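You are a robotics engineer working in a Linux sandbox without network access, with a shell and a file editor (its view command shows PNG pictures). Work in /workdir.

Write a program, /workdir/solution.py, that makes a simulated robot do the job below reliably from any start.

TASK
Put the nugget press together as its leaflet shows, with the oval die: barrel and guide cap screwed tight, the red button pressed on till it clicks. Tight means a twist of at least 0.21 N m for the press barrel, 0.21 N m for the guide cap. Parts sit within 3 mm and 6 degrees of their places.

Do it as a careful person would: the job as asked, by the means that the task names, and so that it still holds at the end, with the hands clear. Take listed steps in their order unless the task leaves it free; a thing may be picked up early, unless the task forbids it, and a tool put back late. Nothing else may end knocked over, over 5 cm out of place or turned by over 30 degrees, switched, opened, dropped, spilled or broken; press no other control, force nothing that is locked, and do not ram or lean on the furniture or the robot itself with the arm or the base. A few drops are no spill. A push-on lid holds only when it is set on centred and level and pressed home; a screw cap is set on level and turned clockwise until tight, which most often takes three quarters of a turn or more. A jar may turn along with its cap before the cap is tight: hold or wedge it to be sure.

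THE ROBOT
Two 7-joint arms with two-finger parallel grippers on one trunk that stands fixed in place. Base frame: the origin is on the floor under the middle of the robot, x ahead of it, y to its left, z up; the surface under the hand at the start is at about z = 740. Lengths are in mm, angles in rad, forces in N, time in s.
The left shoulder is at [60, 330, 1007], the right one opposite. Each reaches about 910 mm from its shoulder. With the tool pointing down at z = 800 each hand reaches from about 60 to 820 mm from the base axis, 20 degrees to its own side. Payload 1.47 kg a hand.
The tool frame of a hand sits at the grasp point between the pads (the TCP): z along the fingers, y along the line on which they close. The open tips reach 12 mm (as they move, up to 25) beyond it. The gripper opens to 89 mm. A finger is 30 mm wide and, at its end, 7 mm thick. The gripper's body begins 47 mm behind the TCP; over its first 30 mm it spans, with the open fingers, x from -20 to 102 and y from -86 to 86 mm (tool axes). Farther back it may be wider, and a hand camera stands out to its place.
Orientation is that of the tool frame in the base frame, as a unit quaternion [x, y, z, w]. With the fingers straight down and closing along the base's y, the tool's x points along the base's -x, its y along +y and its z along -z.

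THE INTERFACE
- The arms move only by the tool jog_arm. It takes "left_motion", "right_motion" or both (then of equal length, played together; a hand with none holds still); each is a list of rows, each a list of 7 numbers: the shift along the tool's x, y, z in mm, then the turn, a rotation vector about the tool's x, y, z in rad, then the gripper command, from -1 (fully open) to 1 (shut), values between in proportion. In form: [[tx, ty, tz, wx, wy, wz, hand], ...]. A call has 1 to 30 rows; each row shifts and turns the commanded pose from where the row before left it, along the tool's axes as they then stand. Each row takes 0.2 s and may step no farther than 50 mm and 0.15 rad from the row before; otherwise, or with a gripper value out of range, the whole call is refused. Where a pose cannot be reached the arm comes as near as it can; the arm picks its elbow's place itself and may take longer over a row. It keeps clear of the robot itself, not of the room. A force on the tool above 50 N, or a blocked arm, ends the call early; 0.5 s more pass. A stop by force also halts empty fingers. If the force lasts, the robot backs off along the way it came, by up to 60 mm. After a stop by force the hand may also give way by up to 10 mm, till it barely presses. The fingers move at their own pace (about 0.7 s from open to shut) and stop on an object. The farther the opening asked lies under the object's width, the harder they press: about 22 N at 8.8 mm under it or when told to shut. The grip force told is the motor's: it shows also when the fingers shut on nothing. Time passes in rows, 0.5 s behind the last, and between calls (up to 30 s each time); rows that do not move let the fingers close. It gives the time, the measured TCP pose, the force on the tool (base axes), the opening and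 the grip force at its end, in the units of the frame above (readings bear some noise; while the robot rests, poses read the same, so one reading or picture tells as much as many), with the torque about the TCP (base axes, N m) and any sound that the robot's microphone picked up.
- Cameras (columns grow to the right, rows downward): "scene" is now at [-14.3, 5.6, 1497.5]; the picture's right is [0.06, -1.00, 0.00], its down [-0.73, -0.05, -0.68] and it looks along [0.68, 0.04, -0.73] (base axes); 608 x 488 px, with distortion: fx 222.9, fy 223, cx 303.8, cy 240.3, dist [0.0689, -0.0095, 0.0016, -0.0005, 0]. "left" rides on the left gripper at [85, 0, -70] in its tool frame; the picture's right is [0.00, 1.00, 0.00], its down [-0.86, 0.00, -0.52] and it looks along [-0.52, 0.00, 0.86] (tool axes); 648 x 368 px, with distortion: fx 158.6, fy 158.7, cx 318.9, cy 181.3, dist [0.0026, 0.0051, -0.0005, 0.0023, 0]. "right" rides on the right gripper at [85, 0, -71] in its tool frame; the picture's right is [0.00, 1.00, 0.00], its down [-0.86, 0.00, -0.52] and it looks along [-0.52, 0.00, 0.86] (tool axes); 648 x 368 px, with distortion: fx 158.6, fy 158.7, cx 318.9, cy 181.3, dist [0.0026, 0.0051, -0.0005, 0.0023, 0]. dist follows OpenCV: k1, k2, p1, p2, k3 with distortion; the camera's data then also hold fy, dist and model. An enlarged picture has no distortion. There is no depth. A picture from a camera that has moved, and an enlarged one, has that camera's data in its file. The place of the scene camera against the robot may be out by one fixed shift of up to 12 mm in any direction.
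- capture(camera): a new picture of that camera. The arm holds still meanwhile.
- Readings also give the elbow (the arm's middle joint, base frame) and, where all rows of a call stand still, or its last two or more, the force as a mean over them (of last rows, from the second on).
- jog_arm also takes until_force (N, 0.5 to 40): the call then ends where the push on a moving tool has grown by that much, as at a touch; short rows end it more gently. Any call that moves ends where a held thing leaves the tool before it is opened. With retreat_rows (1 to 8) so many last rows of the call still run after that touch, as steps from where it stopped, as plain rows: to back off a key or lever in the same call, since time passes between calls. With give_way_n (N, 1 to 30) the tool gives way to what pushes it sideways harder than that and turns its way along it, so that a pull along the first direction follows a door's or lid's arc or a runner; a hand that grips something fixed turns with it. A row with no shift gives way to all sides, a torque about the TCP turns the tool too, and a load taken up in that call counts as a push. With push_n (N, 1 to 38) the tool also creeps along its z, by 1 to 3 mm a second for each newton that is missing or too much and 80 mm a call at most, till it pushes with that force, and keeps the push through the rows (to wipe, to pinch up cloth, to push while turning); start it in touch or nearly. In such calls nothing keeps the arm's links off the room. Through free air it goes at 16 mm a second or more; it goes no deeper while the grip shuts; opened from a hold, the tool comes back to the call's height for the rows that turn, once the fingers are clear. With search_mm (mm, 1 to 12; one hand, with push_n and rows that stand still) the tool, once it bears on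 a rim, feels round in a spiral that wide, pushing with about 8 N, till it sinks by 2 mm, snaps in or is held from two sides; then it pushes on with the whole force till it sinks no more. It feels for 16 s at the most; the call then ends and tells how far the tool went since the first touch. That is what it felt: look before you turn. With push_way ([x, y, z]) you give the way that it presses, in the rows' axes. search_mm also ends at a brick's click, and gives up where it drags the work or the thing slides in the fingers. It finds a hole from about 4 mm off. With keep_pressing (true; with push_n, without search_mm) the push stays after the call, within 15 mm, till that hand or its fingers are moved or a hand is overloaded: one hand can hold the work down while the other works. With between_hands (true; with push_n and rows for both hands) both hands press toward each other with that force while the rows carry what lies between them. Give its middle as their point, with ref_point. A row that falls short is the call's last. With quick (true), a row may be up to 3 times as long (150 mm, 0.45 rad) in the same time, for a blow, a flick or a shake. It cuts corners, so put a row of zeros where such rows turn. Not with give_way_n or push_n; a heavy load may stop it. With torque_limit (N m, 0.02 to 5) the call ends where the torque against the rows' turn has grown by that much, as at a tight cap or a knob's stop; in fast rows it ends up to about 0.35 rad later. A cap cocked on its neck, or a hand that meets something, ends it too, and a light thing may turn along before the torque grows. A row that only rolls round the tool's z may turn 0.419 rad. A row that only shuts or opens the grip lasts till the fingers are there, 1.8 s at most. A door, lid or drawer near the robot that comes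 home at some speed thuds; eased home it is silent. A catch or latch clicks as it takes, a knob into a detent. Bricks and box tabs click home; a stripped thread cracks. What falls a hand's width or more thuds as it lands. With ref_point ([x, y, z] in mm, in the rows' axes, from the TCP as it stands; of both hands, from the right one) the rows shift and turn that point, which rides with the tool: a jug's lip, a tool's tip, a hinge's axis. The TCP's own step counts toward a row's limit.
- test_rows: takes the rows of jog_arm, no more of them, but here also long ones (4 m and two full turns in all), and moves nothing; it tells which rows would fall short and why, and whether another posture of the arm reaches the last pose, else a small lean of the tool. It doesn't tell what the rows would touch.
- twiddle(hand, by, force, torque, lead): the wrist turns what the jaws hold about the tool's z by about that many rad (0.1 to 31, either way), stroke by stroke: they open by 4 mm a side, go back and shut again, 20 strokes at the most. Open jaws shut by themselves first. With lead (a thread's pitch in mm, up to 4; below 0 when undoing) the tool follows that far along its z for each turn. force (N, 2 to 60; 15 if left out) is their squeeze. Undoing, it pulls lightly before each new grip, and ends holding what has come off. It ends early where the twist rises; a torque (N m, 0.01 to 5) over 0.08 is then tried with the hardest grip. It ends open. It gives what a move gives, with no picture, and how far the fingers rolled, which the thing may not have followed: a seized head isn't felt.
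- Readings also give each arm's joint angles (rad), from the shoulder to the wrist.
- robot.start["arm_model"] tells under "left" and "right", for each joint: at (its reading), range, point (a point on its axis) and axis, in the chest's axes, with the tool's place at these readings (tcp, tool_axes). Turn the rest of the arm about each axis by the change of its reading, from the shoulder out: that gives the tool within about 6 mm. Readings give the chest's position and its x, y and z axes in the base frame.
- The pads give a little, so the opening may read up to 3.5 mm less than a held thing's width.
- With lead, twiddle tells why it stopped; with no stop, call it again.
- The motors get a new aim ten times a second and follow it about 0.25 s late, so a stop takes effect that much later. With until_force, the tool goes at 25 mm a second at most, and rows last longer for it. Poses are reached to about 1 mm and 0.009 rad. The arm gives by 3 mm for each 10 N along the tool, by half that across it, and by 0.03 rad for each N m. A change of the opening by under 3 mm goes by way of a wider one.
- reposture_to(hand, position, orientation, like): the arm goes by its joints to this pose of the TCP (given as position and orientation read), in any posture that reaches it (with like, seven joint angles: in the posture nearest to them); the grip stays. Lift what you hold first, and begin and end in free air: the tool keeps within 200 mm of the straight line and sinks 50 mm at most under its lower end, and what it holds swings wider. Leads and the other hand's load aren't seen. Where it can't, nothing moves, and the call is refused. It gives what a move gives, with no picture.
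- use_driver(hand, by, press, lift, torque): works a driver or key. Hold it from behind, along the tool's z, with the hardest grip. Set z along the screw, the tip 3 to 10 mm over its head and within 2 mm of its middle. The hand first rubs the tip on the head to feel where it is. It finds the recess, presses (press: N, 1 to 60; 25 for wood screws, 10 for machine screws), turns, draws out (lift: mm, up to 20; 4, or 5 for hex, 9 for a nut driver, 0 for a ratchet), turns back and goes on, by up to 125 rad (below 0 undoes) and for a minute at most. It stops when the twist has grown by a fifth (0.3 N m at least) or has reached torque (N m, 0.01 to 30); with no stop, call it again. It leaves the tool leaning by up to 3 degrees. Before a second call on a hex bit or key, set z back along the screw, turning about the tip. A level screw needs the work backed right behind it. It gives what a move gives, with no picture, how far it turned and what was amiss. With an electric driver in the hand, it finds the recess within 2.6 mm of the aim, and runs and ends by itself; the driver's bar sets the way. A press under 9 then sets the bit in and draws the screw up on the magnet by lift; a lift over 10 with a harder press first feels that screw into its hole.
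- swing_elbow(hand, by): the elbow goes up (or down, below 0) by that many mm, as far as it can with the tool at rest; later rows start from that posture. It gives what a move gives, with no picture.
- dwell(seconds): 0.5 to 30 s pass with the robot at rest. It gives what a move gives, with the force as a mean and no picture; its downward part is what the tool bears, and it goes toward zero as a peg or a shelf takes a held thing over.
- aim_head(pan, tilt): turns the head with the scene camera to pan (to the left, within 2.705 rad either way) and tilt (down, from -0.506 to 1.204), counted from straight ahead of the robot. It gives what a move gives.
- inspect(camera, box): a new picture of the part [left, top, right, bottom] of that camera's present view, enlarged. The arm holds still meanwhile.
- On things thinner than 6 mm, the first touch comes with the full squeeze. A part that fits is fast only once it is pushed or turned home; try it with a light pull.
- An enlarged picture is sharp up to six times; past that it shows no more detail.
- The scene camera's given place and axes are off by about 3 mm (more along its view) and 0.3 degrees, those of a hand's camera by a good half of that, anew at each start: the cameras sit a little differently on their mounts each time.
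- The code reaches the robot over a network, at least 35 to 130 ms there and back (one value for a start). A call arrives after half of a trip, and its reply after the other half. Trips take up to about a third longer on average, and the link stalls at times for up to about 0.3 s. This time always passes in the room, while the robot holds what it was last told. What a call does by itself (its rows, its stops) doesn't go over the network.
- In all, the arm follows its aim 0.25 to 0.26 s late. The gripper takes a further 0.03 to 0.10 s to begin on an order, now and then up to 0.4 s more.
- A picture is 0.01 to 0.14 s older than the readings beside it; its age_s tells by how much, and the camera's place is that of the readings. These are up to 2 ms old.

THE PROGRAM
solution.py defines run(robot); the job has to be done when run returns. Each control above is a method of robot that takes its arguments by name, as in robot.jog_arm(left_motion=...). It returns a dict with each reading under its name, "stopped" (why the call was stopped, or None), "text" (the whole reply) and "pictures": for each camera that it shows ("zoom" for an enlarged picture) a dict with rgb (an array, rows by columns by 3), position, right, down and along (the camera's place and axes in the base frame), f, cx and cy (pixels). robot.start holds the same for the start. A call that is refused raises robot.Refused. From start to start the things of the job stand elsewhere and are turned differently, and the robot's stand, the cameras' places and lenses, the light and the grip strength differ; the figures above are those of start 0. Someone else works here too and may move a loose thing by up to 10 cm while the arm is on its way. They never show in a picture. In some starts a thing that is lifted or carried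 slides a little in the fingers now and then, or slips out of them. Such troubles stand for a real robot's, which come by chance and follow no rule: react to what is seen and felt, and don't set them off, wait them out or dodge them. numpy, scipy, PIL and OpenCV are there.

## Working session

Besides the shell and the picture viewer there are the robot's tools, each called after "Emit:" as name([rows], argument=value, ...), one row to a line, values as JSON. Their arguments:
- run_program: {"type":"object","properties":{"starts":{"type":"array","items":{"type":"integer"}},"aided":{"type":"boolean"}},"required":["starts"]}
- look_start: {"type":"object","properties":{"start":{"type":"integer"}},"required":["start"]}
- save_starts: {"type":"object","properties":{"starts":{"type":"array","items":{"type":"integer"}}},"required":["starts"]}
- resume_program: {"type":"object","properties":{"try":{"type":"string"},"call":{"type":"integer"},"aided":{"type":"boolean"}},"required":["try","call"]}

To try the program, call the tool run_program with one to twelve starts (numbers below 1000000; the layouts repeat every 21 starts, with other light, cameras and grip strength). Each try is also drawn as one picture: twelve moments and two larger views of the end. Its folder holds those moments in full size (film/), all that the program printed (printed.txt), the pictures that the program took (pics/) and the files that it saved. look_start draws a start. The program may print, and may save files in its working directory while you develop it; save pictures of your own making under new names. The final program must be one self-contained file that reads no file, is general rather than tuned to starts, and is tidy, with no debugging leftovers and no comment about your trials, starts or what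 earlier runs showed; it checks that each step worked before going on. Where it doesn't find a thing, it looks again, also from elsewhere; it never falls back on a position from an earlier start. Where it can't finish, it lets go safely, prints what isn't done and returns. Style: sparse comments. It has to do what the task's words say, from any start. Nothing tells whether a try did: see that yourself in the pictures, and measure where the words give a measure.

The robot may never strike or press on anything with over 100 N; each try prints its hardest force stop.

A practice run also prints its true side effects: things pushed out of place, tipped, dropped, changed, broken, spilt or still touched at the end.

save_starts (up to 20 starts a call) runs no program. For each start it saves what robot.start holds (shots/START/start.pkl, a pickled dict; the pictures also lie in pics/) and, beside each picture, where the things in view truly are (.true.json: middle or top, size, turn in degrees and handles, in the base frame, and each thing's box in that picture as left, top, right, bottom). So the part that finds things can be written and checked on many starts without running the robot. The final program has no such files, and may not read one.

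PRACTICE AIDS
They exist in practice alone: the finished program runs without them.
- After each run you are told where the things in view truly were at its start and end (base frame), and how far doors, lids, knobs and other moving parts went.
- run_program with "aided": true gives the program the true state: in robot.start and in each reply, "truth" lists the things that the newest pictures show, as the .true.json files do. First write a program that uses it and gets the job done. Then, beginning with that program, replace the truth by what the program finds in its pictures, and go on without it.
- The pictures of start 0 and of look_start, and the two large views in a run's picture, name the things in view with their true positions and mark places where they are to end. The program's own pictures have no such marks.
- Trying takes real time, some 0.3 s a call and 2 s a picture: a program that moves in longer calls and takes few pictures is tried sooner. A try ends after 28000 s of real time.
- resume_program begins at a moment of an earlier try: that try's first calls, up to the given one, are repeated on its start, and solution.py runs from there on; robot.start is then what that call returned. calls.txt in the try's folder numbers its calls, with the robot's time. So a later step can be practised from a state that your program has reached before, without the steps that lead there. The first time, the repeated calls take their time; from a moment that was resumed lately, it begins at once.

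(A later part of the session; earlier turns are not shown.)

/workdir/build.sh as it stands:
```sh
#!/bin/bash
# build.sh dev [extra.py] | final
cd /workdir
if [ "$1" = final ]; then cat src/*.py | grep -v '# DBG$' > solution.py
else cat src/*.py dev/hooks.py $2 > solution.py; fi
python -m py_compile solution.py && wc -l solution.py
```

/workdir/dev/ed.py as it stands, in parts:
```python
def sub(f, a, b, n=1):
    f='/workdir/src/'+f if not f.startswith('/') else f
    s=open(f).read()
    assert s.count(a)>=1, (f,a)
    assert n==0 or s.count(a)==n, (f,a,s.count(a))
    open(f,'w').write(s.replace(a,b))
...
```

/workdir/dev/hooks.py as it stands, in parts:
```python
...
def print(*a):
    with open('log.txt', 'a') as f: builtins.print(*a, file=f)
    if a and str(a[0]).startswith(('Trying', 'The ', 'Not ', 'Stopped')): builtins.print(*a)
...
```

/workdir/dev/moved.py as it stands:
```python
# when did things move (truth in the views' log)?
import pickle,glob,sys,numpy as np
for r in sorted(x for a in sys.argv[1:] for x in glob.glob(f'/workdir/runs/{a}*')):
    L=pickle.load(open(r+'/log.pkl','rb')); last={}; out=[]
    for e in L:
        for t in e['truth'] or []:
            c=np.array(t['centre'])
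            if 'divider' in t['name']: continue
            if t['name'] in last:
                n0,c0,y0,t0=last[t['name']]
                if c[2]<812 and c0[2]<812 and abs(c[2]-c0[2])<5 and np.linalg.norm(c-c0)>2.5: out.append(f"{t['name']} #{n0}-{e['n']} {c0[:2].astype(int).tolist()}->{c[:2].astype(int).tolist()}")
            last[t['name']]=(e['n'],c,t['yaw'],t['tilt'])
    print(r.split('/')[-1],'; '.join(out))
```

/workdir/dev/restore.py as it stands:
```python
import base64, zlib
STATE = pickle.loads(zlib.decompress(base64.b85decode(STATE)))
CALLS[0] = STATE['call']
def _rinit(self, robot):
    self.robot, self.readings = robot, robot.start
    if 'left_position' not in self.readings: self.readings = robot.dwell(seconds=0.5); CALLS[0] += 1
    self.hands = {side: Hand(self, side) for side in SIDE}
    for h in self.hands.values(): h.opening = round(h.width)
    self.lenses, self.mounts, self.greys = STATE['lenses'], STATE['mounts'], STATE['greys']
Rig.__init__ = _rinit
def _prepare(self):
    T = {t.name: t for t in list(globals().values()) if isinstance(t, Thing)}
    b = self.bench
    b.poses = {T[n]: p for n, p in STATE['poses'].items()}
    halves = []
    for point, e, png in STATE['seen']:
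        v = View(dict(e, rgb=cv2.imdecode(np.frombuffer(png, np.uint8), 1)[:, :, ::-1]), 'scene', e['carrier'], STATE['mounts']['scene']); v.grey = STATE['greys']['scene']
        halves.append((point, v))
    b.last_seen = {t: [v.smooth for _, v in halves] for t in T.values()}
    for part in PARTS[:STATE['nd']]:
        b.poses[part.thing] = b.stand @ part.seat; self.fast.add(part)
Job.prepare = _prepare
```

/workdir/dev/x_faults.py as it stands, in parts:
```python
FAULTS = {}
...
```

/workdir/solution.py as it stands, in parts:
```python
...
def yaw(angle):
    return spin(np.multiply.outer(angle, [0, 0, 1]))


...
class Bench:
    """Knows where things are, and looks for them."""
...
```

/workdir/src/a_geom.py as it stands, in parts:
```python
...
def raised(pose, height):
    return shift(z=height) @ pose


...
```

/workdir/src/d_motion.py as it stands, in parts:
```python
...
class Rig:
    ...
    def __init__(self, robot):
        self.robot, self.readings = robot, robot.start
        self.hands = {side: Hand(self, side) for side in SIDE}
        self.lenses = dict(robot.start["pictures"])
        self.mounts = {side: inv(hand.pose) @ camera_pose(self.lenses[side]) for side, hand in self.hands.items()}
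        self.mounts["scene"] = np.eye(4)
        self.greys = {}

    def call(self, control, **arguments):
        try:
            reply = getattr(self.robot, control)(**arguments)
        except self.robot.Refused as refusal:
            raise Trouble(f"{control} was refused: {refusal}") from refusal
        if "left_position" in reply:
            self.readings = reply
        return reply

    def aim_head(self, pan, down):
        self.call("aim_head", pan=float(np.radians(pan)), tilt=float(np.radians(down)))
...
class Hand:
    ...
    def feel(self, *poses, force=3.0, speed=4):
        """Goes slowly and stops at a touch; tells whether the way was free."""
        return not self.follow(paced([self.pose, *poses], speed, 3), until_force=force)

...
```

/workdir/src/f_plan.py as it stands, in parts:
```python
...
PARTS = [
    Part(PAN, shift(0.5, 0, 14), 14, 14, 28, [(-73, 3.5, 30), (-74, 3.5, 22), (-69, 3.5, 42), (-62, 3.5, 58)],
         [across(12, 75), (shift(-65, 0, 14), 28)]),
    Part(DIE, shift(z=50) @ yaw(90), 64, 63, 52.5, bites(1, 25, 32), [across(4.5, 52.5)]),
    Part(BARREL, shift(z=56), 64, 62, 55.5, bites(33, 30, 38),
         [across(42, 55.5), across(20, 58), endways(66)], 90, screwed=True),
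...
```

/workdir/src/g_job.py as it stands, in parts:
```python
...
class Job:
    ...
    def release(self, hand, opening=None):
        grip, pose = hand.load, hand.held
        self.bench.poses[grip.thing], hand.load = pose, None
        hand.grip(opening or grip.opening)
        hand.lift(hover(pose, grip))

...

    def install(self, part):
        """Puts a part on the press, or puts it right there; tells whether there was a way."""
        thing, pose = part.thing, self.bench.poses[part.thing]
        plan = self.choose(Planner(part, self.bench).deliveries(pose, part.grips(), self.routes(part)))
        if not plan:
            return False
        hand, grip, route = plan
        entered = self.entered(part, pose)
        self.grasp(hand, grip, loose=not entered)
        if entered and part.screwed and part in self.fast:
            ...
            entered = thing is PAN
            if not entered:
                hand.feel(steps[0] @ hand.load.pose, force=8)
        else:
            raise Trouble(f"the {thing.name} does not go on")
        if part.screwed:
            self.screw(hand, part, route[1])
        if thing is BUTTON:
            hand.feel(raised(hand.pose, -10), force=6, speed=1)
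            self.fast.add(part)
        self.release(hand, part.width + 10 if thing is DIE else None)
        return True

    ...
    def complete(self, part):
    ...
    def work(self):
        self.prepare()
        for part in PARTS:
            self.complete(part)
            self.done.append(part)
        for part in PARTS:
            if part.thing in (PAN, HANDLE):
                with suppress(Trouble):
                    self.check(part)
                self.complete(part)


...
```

```bash
cd /workdir; cat dev/hooks.py; ls runs | tail -12
```

```text
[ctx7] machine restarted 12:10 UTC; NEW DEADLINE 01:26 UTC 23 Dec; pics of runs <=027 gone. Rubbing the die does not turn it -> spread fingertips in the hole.


# ---- dev hooks
import pickle, time
np.set_printoptions(precision=1, suppress=True, linewidth=200)
def show(pose): return np.r_[place(pose), heading(pose), tilt(pose)]
def cpu(): return 'cpu %.0f mem %d' % (time.process_time(), __import__('resource').getrusage(0).ru_maxrss // 1024)
LOG = []
import builtins
def print(*a):
    with open('log.txt', 'a') as f: builtins.print(*a, file=f)
    if a and str(a[0]).startswith(('Trying', 'The ', 'Not ', 'Stopped')): builtins.print(*a)
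_view = Rig.view
def _logged(self, camera, point, radius):
    v = _view(self, camera, point, radius)
    b = globals().get('BENCH')
    LOG.append(dict(n=CALLS[0], camera=camera, carrier=v.carrier, mount=self.mounts[camera].copy(), hands=v.hands, grey=v.grey, f=v.f, cx=v.centre[0], cy=v.centre[1],
                    point=point, truth=LAST[0].get('truth'), poses={t.name: p.copy() for t, p in b.poses.items()} if b else {},
                    load=[(h.load.thing.name, h.held) for h in self.hands.values() if h.load]))
    if len(LOG) == 1: LOG[0].update(lenses={c: {k: (np.zeros((*np.shape(v)[:2], 0), np.uint8) if k == 'rgb' else v) for k, v in p.items()} for c, p in self.lenses.items()}, state=globals().get('STATE') and {k: STATE[k] for k in ('mounts', 'greys', 'lenses')})
    pickle.dump(LOG, open('log.pkl', 'wb'))
    if LOUD: print('   #%d view %s' % (CALLS[0], camera))
    return v
Rig.view = _logged
CALLS, LAST, LOUD = [0], [None], False
_call = Rig.call
def _counted(self, control, **a):
    try: r = _call(self, control, **a)
    except Trouble as e: print('   REFUSED', CALLS, e); raise
    CALLS[0] += 1; LAST[0] = r
    if 'out of reach' in r.get('text', ''): print('   #%d' % CALLS[0], [l for l in r['text'].split('\n') if 'reach' in l])
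    if r.get('stopped') and not r['stopped'].startswith(('stopped in row')) or r.get('stopped') and 'asked' not in r['stopped']: print('   #%d STOP' % CALLS[0], r['stopped'])
    if r.get('heard'): print('   #%d heard' % CALLS[0], r['heard'])
    return r
Rig.call = _counted
_binit = Bench.__init__
def _keep(self, rig):
    global BENCH
    _binit(self, rig); BENCH = self
Bench.__init__ = _keep
def true(*words):
    for t in (LAST[0].get('truth') or []):
        if any(w.split()[-1] == t['name'].split()[-1] and w.split()[0] in t['name'] for w in words): print('      true', t['name'], t['centre'], t['yaw'], t['tilt'], t['foot_top_z'])
def lean_of(t): return np.degrees(np.arctan2(t[2, 0], -t[2, 2]))
026_start17
027_start16
027_start17
028_start16
029_start18
029_start19
029_start21
029_start23
029_start24
029_start27
029_start28
029_start30
```

```bash
cd /workdir && for d in runs/029*; do echo "== $d"; ls $d | head; grep -n -i -E "heard|snap|click" $d/log.txt $d/*/log.txt 2>/dev/null | tail -8; done
```

```text
== runs/029_start18
calls.txt
film
film.png
log.pkl
log.txt
pics
printed.txt
solution.py
runs/029_start18/log.txt:172:   #549 heard snap
== runs/029_start19
calls.txt
film
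film.png
log.pkl
log.txt
pics
printed.txt
solution.py
runs/029_start19/log.txt:211:   #615 heard snap
== runs/029_start21
calls.txt
film
film.png
log.pkl
log.txt
pics
printed.txt
solution.py
runs/029_start21/log.txt:159:   #527 heard snap
== runs/029_start23
calls.txt
film
film.png
log.pkl
log.txt
pics
printed.txt
solution.py
== runs/029_start24
calls.txt
film
film.png
log.pkl
log.txt
pics
printed.txt
solution.py
runs/029_start24/log.txt:194:   #631 heard snap
== runs/029_start27
calls.txt
film
film.png
log.pkl
log.txt
pics
printed.txt
solution.py
runs/029_start27/log.txt:159:   #561 heard snap
== runs/029_start28
calls.txt
film
film.png
log.pkl
log.txt
pics
printed.txt
solution.py
== runs/029_start30
calls.txt
film
film.png
log.pkl
log.txt
pics
printed.txt
solution.py
runs/029_start30/log.txt:161:   #597 heard snap
```

```bash
cd /workdir && cp -r src src_v2c && cat > /tmp/e1.py <<'EOF'
import sys; sys.path.insert(0, 'dev')
from ed import *
sub('d_motion.py', '''        self.greys = {}
''', '''        self.greys, self.clicked = {}, False
''')
sub('d_motion.py', '''            self.readings = reply
        return reply
''', '''            self.readings = reply
        self.clicked |= "snap" in str(reply.get("heard"))
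        return reply
''')
sub('g_job.py', '''    def install(self, part):
''', '''    def press_home(self, hand, part):
        """Presses the part on, harder each time, until its click has been heard."""
        for _ in range(3):
            hand.feel(raised(hand.pose, -10), force=6, speed=1)
            if self.rig.clicked:
                self.fast.add(part)
                return

    def install(self, part):
''')
sub('g_job.py', '''            hand.feel(raised(hand.pose, -10), force=6, speed=1)
            self.fast.add(part)
        self.release(''', '''            self.press_home(hand, part)
        self.release(''')
sub('g_job.py', '''        for part in PARTS:
            self.complete(part)
            self.done.append(part)
''', '''        for part in PARTS:
            self.rig.clicked = False
            self.complete(part)
            self.done.append(part)
''')
EOF
python /tmp/e1.py && ./build.sh final && python dev/lint.py && ./build.sh dev
```

```text
1810 solution.py
undefined set()
1883 solution.py
```

Emit:
run_program(starts=[23,28,101,102,103,105], aided=true)

```text
start 23: the program ran to its end; ended at 1076 s after 633 calls; force stops 0; side effects: none; picture: runs/030_start23/film.png
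truly, at the start (base frame, mm): catch pan middle [727.0, -127.0, 751.0], turned -97.0 degrees; oval die middle [558.0, 139.0, 758.0], turned -74.0 degrees; press piston middle [711.0, 241.0, 801.0], turned 15.0 degrees; portion sleeve middle [559.0, -132.0, 747.0], turned 103.0 degrees; press handle middle [725.0, -212.0, 747.0], turned -4.0 degrees; press barrel middle [727.0, 156.0, 773.0], turned -81.0 degrees; guide cap middle [577.0, 14.0, 753.0], turned -110.0 degrees; handle button middle [637.0, -132.0, 748.0], turned -70.0 degrees; noodle die middle [564.0, 224.0, 758.0], turned -94.0 degrees; die board middle [561.0, 181.0, 747.0], turned -94.0 degrees; enamel pot cover middle [598.0, 440.0, 761.0], turned -90.0 degrees; gauze strainer middle [726.0, 362.0, 752.0], turned -90.0 degrees; nugget press stand middle [713.0, 30.0, 772.0], turned -90.0 degrees; party box cover middle [628.0, -372.0, 757.0], turned 0.0 degrees; oil filter pot middle [723.0, 525.0, 790.0], turned -90.0 degrees
truly, at the end (base frame, mm): catch pan middle [710.0, 31.0, 765.0], turned -90.0 degrees; oval die middle [724.0, 31.0, 793.0], turned -89.0 degrees; press piston middle [723.0, 30.0, 857.0], turned 16.0 degrees; portion sleeve middle [724.0, 30.0, 886.0], turned 103.0 degrees; press handle middle [723.0, 30.0, 900.0], turned 90.0 degrees; press barrel middle [723.0, 30.0, 829.0], turned -91.0 degrees; guide cap middle [723.0, 30.0, 866.0], turned -89.0 degrees; handle button middle [723.0, 30.0, 916.0], turned -69.0 degrees; gold divider middle [568.0, -537.0, 768.0], turned -90.0 degrees; gold divider middle [568.0, -507.0, 768.0], turned -90.0 degrees; charcoal cartridge middle [588.0, 630.0, 761.0], turned -90.0 degrees; divider holder middle [568.0, -522.0, 749.0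], turned -90.0 degrees; oil filter pot middle [723.0, 525.0, 790.0], turned -90.0 degrees; enamel pot cover middle [598.0, 440.0, 761.0], turned -90.0 degrees; filter bowl middle [723.0, 697.0, 772.0], turned -90.0 degrees; roll rack middle [730.0, -660.0, 749.0], turned 0.0 degrees
The press is put together.

start 28: the program ran to its end; ended at 1034 s after 594 calls; force stops 0; side effects: none; picture: runs/030_start28/film.png
truly, at the start (base frame, mm): catch pan middle [708.0, -64.0, 751.0], turned -93.0 degrees; oval die middle [601.0, 234.0, 758.0], turned -49.0 degrees; press piston middle [706.0, 265.0, 801.0], turned -118.0 degrees; portion sleeve middle [556.0, -107.0, 747.0], turned -110.0 degrees; press handle middle [734.0, -171.0, 747.0], turned -36.0 degrees; press barrel middle [581.0, 75.0, 773.0], turned -81.0 degrees; guide cap middle [554.0, -42.0, 753.0], turned -96.0 degrees; handle button middle [620.0, -91.0, 748.0], turned 77.0 degrees; noodle die middle [570.0, 314.0, 758.0], turned -69.0 degrees; die board middle [585.0, 274.0, 747.0], turned -69.0 degrees
truly, at the end (base frame, mm): catch pan middle [710.0, 80.0, 765.0], turned -90.0 degrees; oval die middle [723.0, 81.0, 793.0], turned -91.0 degrees; press piston middle [723.0, 80.0, 857.0], turned -118.0 degrees; portion sleeve middle [723.0, 80.0, 886.0], turned -111.0 degrees; press handle middle [722.0, 80.0, 900.0], turned -90.0 degrees; press barrel middle [723.0, 80.0, 829.0], turned -87.0 degrees; guide cap middle [723.0, 80.0, 866.0], turned -56.0 degrees; handle button middle [723.0, 80.0, 916.0], turned 56.0 degrees; gold divider middle [568.0, -487.0, 768.0], turned -90.0 degrees; charcoal cartridge middle [588.0, 680.0, 761.0], turned -90.0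 degrees; gold divider middle [568.0, -457.0, 768.0], turned -90.0 degrees; enamel pot cover middle [598.0, 490.0, 761.0], turned -90.0 degrees; divider holder middle [568.0, -472.0, 749.0], turned -90.0 degrees; oil filter pot middle [723.0, 575.0, 790.0], turned -90.0 degrees; roll rack middle [730.0, -610.0, 749.0], turned 0.0 degrees; filter bowl middle [723.0, 747.0, 772.0], turned -90.0 degrees
Trying again: the barrel is not where it was.
The press is put together.

start 101: the program ran to its end; ended at 1197 s after 709 calls; force stops 0; side effects: none; picture: runs/030_start101/film.png
truly, at the start (base frame, mm): catch pan middle [697.0, -133.0, 751.0], turned -91.0 degrees; oval die middle [598.0, 137.0, 758.0], turned -70.0 degrees; press piston middle [719.0, 168.0, 801.0], turned 80.0 degrees; portion sleeve middle [528.0, 134.0, 747.0], turned 57.0 degrees; press handle middle [656.0, -227.0, 747.0], turned 179.0 degrees; press barrel middle [572.0, 18.0, 773.0], turned -156.0 degrees; guide cap middle [551.0, -104.0, 753.0], turned -86.0 degrees; handle button middle [564.0, -208.0, 748.0], turned 133.0 degrees; party box cover middle [628.0, -372.0, 757.0], turned 0.0 degrees; gold divider middle [568.0, -507.0, 768.0], turned -90.0 degrees; gold divider middle [568.0, -537.0, 768.0], turned -90.0 degrees; noodle die middle [598.0, 223.0, 758.0], turned -90.0 degrees; divider holder middle [568.0, -522.0, 749.0], turned -90.0 degrees; die board middle [598.0, 180.0, 747.0], turned -90.0 degrees; nugget press stand middle [713.0, 30.0, 772.0], turned -90.0 degrees
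truly, at the end (base frame, mm): catch pan middle [710.0, 30.0, 765.0], turned -90.0 degrees; oval die middle [723.0, 31.0, 793.0], turned -90.0 degrees; press piston middle [723.0, 30.0, 857.0], turned 81.0 degrees; portion sleeve middle [723.0, 30.0, 886.0], turned 56.0 degrees; press handle middle [723.0, 30.0, 900.0], turned -90.0 degrees; press barrel middle [723.0, 31.0, 829.0], turned -179.0 degrees; guide cap middle [723.0, 31.0, 866.0], turned -65.0 degrees; handle button middle [723.0, 30.0, 916.0], turned 133.0 degrees; gold divider middle [568.0, -537.0, 768.0], turned -90.0 degrees; gold divider middle [568.0, -507.0, 768.0], turned -90.0 degrees; charcoal cartridge middle [588.0, 630.0, 761.0], turned -90.0 degrees; divider holder middle [568.0, -522.0, 749.0], turned -90.0 degrees; oil filter pot middle [723.0, 525.0, 790.0], turned -90.0 degrees; enamel pot cover middle [598.0, 440.0, 761.0], turned -90.0 degrees; filter bowl middle [723.0, 697.0, 772.0], turned -90.0 degrees; roll rack middle [730.0, -660.0, 749.0], turned 0.0 degrees
Trying again: the oval die slipped from the fingers.
The press is put together.

start 102: the program ran to its end; ended at 924 s after 559 calls; force stops 0; side effects: none; picture: runs/030_start102/film.png
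truly, at the start (base frame, mm): catch pan middle [711.0, -95.0, 751.0], turned -97.0 degrees; oval die middle [565.0, 148.0, 758.0], turned -72.0 degrees; press piston middle [744.0, 256.0, 801.0], turned -84.0 degrees; portion sleeve middle [564.0, -53.0, 747.0], turned -112.0 degrees; press handle middle [724.0, -201.0, 747.0], turned -6.0 degrees; press barrel middle [721.0, 171.0, 773.0], turned -88.0 degrees; guide cap middle [575.0, -158.0, 753.0], turned -167.0 degrees; handle button middle [612.0, -49.0, 748.0], turned -114.0 degrees; noodle die middle [569.0, 234.0, 758.0], turned -92.0 degrees; die board middle [567.0, 191.0, 747.0], turned -92.0 degrees; enamel pot cover middle [598.0, 440.0, 761.0], turned -90.0 degrees; nugget press stand middle [713.0, 30.0, 772.0], turned -90.0 degrees
truly, at the end (base frame, mm): catch pan middle [710.0, 30.0, 765.0], turned -90.0 degrees; oval die middle [723.0, 30.0, 793.0], turned -90.0 degrees; press piston middle [723.0, 31.0, 857.0], turned -84.0 degrees; portion sleeve middle [723.0, 30.0, 886.0], turned -112.0 degrees; press handle middle [723.0, 30.0, 900.0], turned 90.0 degrees; press barrel middle [723.0, 30.0, 829.0], turned -78.0 degrees; guide cap middle [723.0, 30.0, 866.0], turned -147.0 degrees; handle button middle [723.0, 31.0, 916.0], turned -94.0 degrees; gold divider middle [568.0, -537.0, 768.0], turned -90.0 degrees; gold divider middle [568.0, -507.0, 768.0], turned -90.0 degrees; charcoal cartridge middle [588.0, 630.0, 761.0], turned -90.0 degrees; divider holder middle [568.0, -522.0, 749.0], turned -90.0 degrees; oil filter pot middle [723.0, 525.0, 790.0], turned -90.0 degrees; enamel pot cover middle [598.0, 440.0, 761.0], turned -90.0 degrees; filter bowl middle [723.0, 697.0,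 772.0], turned -90.0 degrees; roll rack middle [730.0, -660.0, 749.0], turned 0.0 degrees
The press is put together.

start 103: the program ran to its end; ended at 957 s after 555 calls; force stops 0; side effects: none; picture: runs/030_start103/film.png
truly, at the start (base frame, mm): catch pan middle [678.0, -207.0, 751.0], turned -88.0 degrees; oval die middle [566.0, 68.0, 758.0], turned -69.0 degrees; press piston middle [694.0, 158.0, 801.0], turned -91.0 degrees; portion sleeve middle [559.0, -67.0, 747.0], turned 13.0 degrees; press handle middle [664.0, -277.0, 747.0], turned -180.0 degrees; press barrel middle [719.0, 49.0, 773.0], turned -86.0 degrees; guide cap middle [553.0, -152.0, 753.0], turned 145.0 degrees; handle button middle [565.0, -259.0, 748.0], turned 13.0 degrees; noodle die middle [564.0, 154.0, 758.0], turned -89.0 degrees; die board middle [565.0, 111.0, 747.0], turned -89.0 degrees; nugget press stand middle [713.0, -70.0, 772.0], turned -90.0 degrees; enamel pot cover middle [598.0, 340.0, 761.0], turned -90.0 degrees; gauze strainer middle [726.0, 262.0, 752.0], turned -90.0 degrees
truly, at the end (base frame, mm): catch pan middle [710.0, -70.0, 765.0], turned -90.0 degrees; oval die middle [723.0, -69.0, 793.0], turned -92.0 degrees; press piston middle [723.0, -70.0, 857.0], turned -91.0 degrees; portion sleeve middle [723.0, -70.0, 886.0], turned 12.0 degrees; press handle middle [723.0, -70.0, 900.0], turned -90.0 degrees; press barrel middle [723.0, -70.0, 829.0], turned -86.0 degrees; guide cap middle [723.0, -70.0, 866.0], turned 155.0 degrees; handle button middle [723.0, -70.0, 916.0], turned 13.0 degrees; gold divider middle [568.0, -607.0, 768.0], turned -90.0 degrees; gold divider middle [568.0, -637.0, 768.0],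 turned -90.0 degrees; divider holder middle [568.0, -622.0, 749.0], turned -90.0 degrees; charcoal cartridge middle [588.0, 530.0, 761.0], turned -90.0 degrees; party box cover middle [628.0, -472.0, 757.0], turned 0.0 degrees; filter bowl middle [723.0, 597.0, 772.0], turned -90.0 degrees; oil filter pot middle [723.0, 425.0, 790.0], turned -90.0 degrees; roll rack middle [730.0, -760.0, 749.0], turned 0.0 degrees
The press is put together.

start 105: the program ran to its end; ended at 1077 s after 612 calls; force stops 0; side effects: none; picture: runs/030_start105/film.png
truly, at the start (base frame, mm): catch pan middle [722.0, -133.0, 751.0], turned -93.0 degrees; oval die middle [608.0, 188.0, 758.0], turned -57.0 degrees; press piston middle [735.0, 253.0, 801.0], turned -86.0 degrees; portion sleeve middle [559.0, -181.0, 747.0], turned 176.0 degrees; press handle middle [691.0, -207.0, 747.0], turned -6.0 degrees; press barrel middle [705.0, 158.0, 773.0], turned -88.0 degrees; guide cap middle [584.0, -89.0, 753.0], turned 85.0 degrees; handle button middle [603.0, -159.0, 748.0], turned 33.0 degrees; die board middle [598.0, 230.0, 747.0], turned -77.0 degrees; noodle die middle [589.0, 272.0, 758.0], turned -77.0 degrees; nugget press stand middle [713.0, 30.0, 772.0], turned -90.0 degrees; enamel pot cover middle [598.0, 440.0, 761.0], turned -90.0 degrees
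truly, at the end (base frame, mm): catch pan middle [710.0, 30.0, 765.0], turned -90.0 degrees; oval die middle [722.0, 30.0, 793.0], turned -90.0 degrees; press piston middle [723.0, 30.0, 857.0], turned -93.0 degrees; portion sleeve middle [723.0, 30.0, 886.0], turned 178.0 degrees; press handle middle [723.0, 30.0, 900.0], turned 91.0 degrees; press barrel middle [723.0, 30.0, 829.0], turned -78.0 degrees; guide cap middle [723.0, 30.0, 866.0], turned 111.0 degrees; handle button middle [723.0, 30.0, 916.0], turned 45.0 degrees; gold divider middle [568.0, -537.0, 768.0], turned -90.0 degrees; gold divider middle [568.0, -507.0, 768.0], turned -90.0 degrees; charcoal cartridge middle [588.0, 630.0, 761.0], turned -90.0 degrees; divider holder middle [568.0, -522.0, 749.0], turned -90.0 degrees; oil filter pot middle [723.0, 525.0, 790.0], turned -90.0 degrees; enamel pot cover middle [598.0, 440.0, 761.0], turned -90.0 degrees; filter bowl middle [723.0, 697.0, 772.0], turned -90.0 degrees; roll rack middle [730.0, -660.0, 749.0], turned 0.0 degrees
Trying again: the guide cap is not where it was.
The press is put together.
```

```bash
cd /workdir && for d in runs/030*; do echo "== $d"; grep -E "heard|TROUBLE|Trying|REFUSED|STOP|tight after|in hole|spread|no way|no reach" $d/log.txt | cut -c1-200; grep -o "cpu [0-9]* mem [0-9]*" $d/log.txt | tail -1; done; python dev/moved.py 030 2>&1 | tail -30
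```

```text
== runs/030_start101
   #169 STOP stopped in row 15 (left hand): the held thing left the tool; the commanded pose is now the measured one
TROUBLE [169] [('left', array([697.4,  51.6, 846.1, -17.8, 155.2]), 0.2)]
Trying again: the oval die slipped from the fingers.
  tight after 731
  tight after 718
   #679 heard snap
cpu 104 mem 345
== runs/030_start102
  tight after 729
  tight after 724
   #528 heard snap
cpu 53 mem 345
== runs/030_start103
  tight after 728
  tight after 721
   #524 heard snap
cpu 57 mem 344
== runs/030_start105
  tight after 720
TROUBLE [318] [('right', array([583.8, -89.6, 811.6,  39.9, 145.3]), 80.0)]
Trying again: the guide cap is not where it was.
  tight after 720
   #581 heard snap
cpu 79 mem 345
== runs/030_start23
  tight after 744
  tight after 721
   #602 heard snap
cpu 68 mem 346
== runs/030_start28
TROUBLE [57] [('left', array([578.5,  73.7, 852.8, -39.7, 150. ]), 77.8)]
Trying again: the barrel is not where it was.
  tight after 749
  tight after 717
   #562 heard snap
   REFUSED [592] reposture_to was refused: it found no way there; nothing moved
cpu 71 mem 345
030_start101 press barrel #64-83 [572, 18]->[694, 250]; oval die #160-176 [598, 137]->[645, 95]
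030_start102 
030_start103 
030_start105 guide cap #312-318 [584, -89]->[567, -33]
030_start23 guide cap #61-81 [577, 14]->[642, 150]
030_start28 press barrel #50-57 [581, 75]->[555, 122]; press barrel #75-89 [555, 122]->[747, 204]
```

View /workdir/runs/030_start101/film.png

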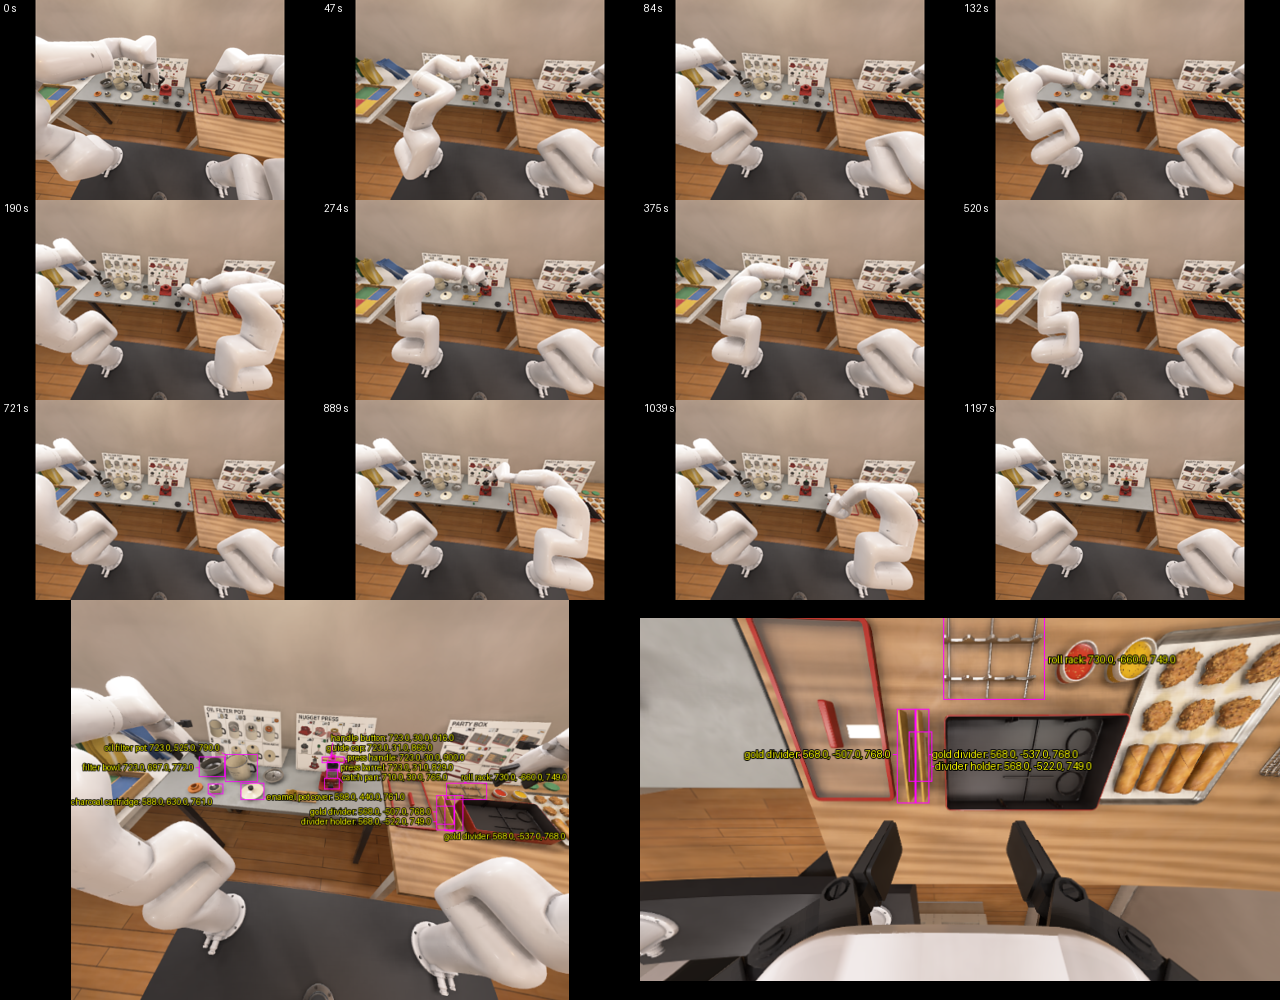

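```bash
cd /workdir && cat dev/mk.py; echo ----; cat dev/x_faults.py; echo ----; cat /tmp/sets.py; ls dev
```

```text
# mk.py [resume RUN CALL NDONE] [drop NAME:FRACTION[:NTH] ...]  -> builds a dev solution
import sys,pickle,base64,glob,os,subprocess,zlib
import numpy as np
a=sys.argv[1:]; out='\n'
if a and a[0]=='resume':
    run,call,nd=a[1],int(a[2]),int(a[3]); a=a[4:]
    sys.path.insert(0,'/workdir/dev'); from S import runviews
    import cv2
    Ls=runviews(run); off=Ls[0].e.get('off',0)
    before=[l for l in Ls if l.n<=call]; after=[l for l in Ls if l.n>call]
    st=int(run.split('start')[1])
    cal=[l for l in Ls if l.n>36] or Ls
    mounts={l.camera:l.e['mount'] for l in cal}; greys={l.camera:l.e['grey'] for l in Ls}
    state=Ls[0].e.get('state')
    if state: mounts,greys={**state['mounts'],**mounts},{**state['greys'],**greys}
    lenses=(state or {}).get('lenses') or Ls[0].e.get('lenses') or pickle.load(open(f'/workdir/shots/{st}/start.pkl','rb'))['pictures']
    lenses={c:{k:(np.zeros((*np.shape(v)[:2],0),np.uint8) if k=='rgb' else v) for k,v in p.items()} for c,p in lenses.items()}
    poses=dict((after or before)[0 if after else -1].e['poses'])
    sc=[l for l in before if l.camera=='scene'][-2:]
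    seen=[(l.e['point'],{k:l.e[k] for k in ('f','cx','cy','carrier')},cv2.imencode('.png',cv2.imread(l.file))[1].tobytes()) for l in sc if l.file]
    blob=base64.b85encode(zlib.compress(pickle.dumps(dict(mounts=mounts,greys=greys,lenses=lenses,poses=poses,seen=seen,nd=nd,call=call)))).decode()
    out+=f'STATE={blob!r}\n'+open('/workdir/dev/restore.py').read()
if a and a[0]=='drop':
    plan={}
    for x in a[1:]:
        if '=' in x:
            st,rest=x.split('='); key=pickle.load(open(f'/workdir/shots/{int(st)%21}/start.pkl','rb'))['left_position']
            plan[tuple(key)]=[(y.split(':')[0],float(y.split(':')[1])) for y in rest.split(',')]
    out+='DROPS=%r\nPLAN=%r\n'%([(x.split(':')[0],float(x.split(':')[1])) for x in a[1:] if ':' in x and '=' not in x],plan)+open('/workdir/dev/drop.py').read()
for x in a:
    if x.endswith('.py'): out+=open(x).read()
open('/tmp/extra.py','w').write(out)
subprocess.run(['/workdir/build.sh','dev','/tmp/extra.py'])
----

FAULTS = {}
_routes = Job.routes
def _bent(self, part):
    routes = _routes(self, part)
    f = FAULTS.get(part.thing.name)
    if CARRY[0] and isinstance(f, np.ndarray) and not self.entered(part, self.bench.poses[part.thing]):
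        del FAULTS[part.thing.name]; print('   FAULT', part.thing.name)
        if part.thing is PAN: return [[*r[:3], r[3] @ f] for r in routes]
        return [[step @ f for step in r] for r in routes]
    return routes
Job.routes = _bent
_stroke = Job.stroke
NS = Counter()
def _early(self, hand, begin, angle, pace, limit):
    name = hand.load.thing.name; NS[name] += 1
    a, t = _stroke(self, hand, begin, angle, pace, limit)
    f = FAULTS.get(name)
    if f == 'tight' and NS[name] in (3, 4): print('   FAULT tight'); return a, True
    if f == 'abort' and NS[name] == 4: raise Trouble('test abort')
    return a, t
Job.stroke = _early
_run2 = run
def run(robot):
    key = min(PLAN, key=lambda k: norm(np.subtract(k, robot.start['left_position'])))
    FAULTS.update(SETS[list(PLAN).index(key)])
    _run2(robot)
----

SETS = [{'oval die': yaw(16), 'barrel': 'tight', 'handle': yaw(12)}, {'catch pan': shift(-12), 'oval die': shift(3.5, 2) @ yaw(-10), 'guide cap': 'abort'}]
S.py
after.py
dims.py
drop.py
ed.py
edgefit.py
err.pkl
hooks.py
lg
lib0.py
lint.py
margins.py
mk.py
mont.py
moved.py
parts.py
restore.py
stats.py
t1.py
t2.py
texam.py
tfind.py
thandle.py
tseat.py
tsurvey.py
ttrack.py
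util.py
x_faults.py
x_hand.py
x_post.py
```

```bash
cd /workdir && cat dev/drop.py && cat > /tmp/sets.py <<'EOF'

_standing, _rummage = Bench.standing, rummage
def _blind_standing(self, halves, thing):
    if FAULTS.get(thing.name) in ('blind', 'gone') if isinstance(FAULTS.get(thing.name), str) else False: return 0.0, None
    return _standing(self, halves, thing)
Bench.standing = _blind_standing
def rummage(views, thing, *a):
    f = FAULTS.get(thing.name)
    if isinstance(f, str) and (f == 'gone' or f == 'blind' and views[0].camera == 'scene'): return []
    r = _rummage(views, thing, *a)
    if isinstance(f, str) and f == 'blind' and any(m > 0.35 for m, _ in r): print('   FAULT over'); del FAULTS[thing.name]
    return r
SETS = [{'handle': yaw(12), 'guide cap': 'abort'}, {'oval die': yaw(25), 'barrel': 'abort'}, {'sleeve': 'blind', 'button': 'gone'}, {'guide cap': 'blind', 'handle': yaw(-25)}, {}, {}]
EOF
cat dev/x_faults.py /tmp/sets.py > /tmp/x_f.py; python dev/mk.py drop 16=none:0.5 17=none:0.5 12=none:0.5 13=none:0.5 5=barrel:0.5,handle:0.7 7=die:0.8,sleeve:0.9,cap:0.3 /tmp/x_f.py; tail -5 solution.py | cut -c1-200; grep -n "^PLAN" solution.py | cut -c1-600
```

```text
_move = Hand.move
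def _dropping(self, *legs, speed=30):
    todo = [d for d in DROPS if self.load and d[0] in self.load.thing.name]
    if not todo or len(legs) < 3 or CARRY[0] != 'install':
        return _move(self, *legs, speed=speed)
    DROPS.remove(todo[0])
    path = [self.pose]
    for leg in legs:
        if norm(place(leg[-1]) - place(path[-1])) > 1 or norm(turn_between(path[-1], leg[-1])) > 0.5:
            path += paced([path[-1], *leg], speed, 7)
    k = min(int(todo[0][1] * len(path)), len(path) - 1)
    rows = self.rows(path + [path[-1]] * 4)[:k + 3]
    for r in rows[k:]: r[6] = 1 - 2 * min(self.load.width + 25, 89) / 89
    print('   DROP', self.load.thing.name, show(path[k] @ inv(self.load.pose)))
    for first in range(0, len(rows), 30):
        self.rig.call('jog_arm', **{f'{self.side}_motion': rows[first:first + 30]})
    self.rig.call('dwell', seconds=1.0)
    self.rig.call('jog_arm', **{f'{self.side}_motion': self.rows([self.pose])})
    self.parked = False
    raise Trouble(f'the {self.load.thing.name} slipped from the fingers (test)')
Hand.move = _dropping
CARRY = ['']
_install = Job.install
def _inst(self, part):
    CARRY[0] = 'install'
    try: return _install(self, part)
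    finally: CARRY[0] = ''
Job.install = _inst

_run = run
def run(robot):
    if PLAN:
        key = min(PLAN, key=lambda k: norm(np.subtract(k, robot.start['left_position'])))
        DROPS.extend(PLAN[key]); print('   drops', DROPS)
    _run(robot)
1961 solution.py
    if isinstance(f, str) and (f == 'gone' or f == 'blind' and views[0].camera == 'scene'): return []
    r = _rummage(views, thing, *a)
    if isinstance(f, str) and f == 'blind' and any(m > 0.35 for m, _ in r): print('   FAULT over'); del FAULTS[thing.name]
    return r
SETS = [{'handle': yaw(12), 'guide cap': 'abort'}, {'oval die': yaw(25), 'barrel': 'abort'}, {'sleeve': 'blind', 'button': 'gone'}, {'guide cap': 'blind', 'handle': yaw(-25)}, {}, {}]
1886:PLAN={(451.2, 102.1, 999.3): [('none', 0.5)], (432.7, 164.5, 1041.6): [('none', 0.5)], (436.8, 153.1, 1060.5): [('none', 0.5)], (470.2, 253.3, 1016.8): [('none', 0.5)], (391.3, 247.1, 1094.6): [('barrel', 0.5), ('handle', 0.7)], (466.2, 223.9, 1032.4): [('die', 0.8), ('sleeve', 0.9), ('cap', 0.3)]}
```

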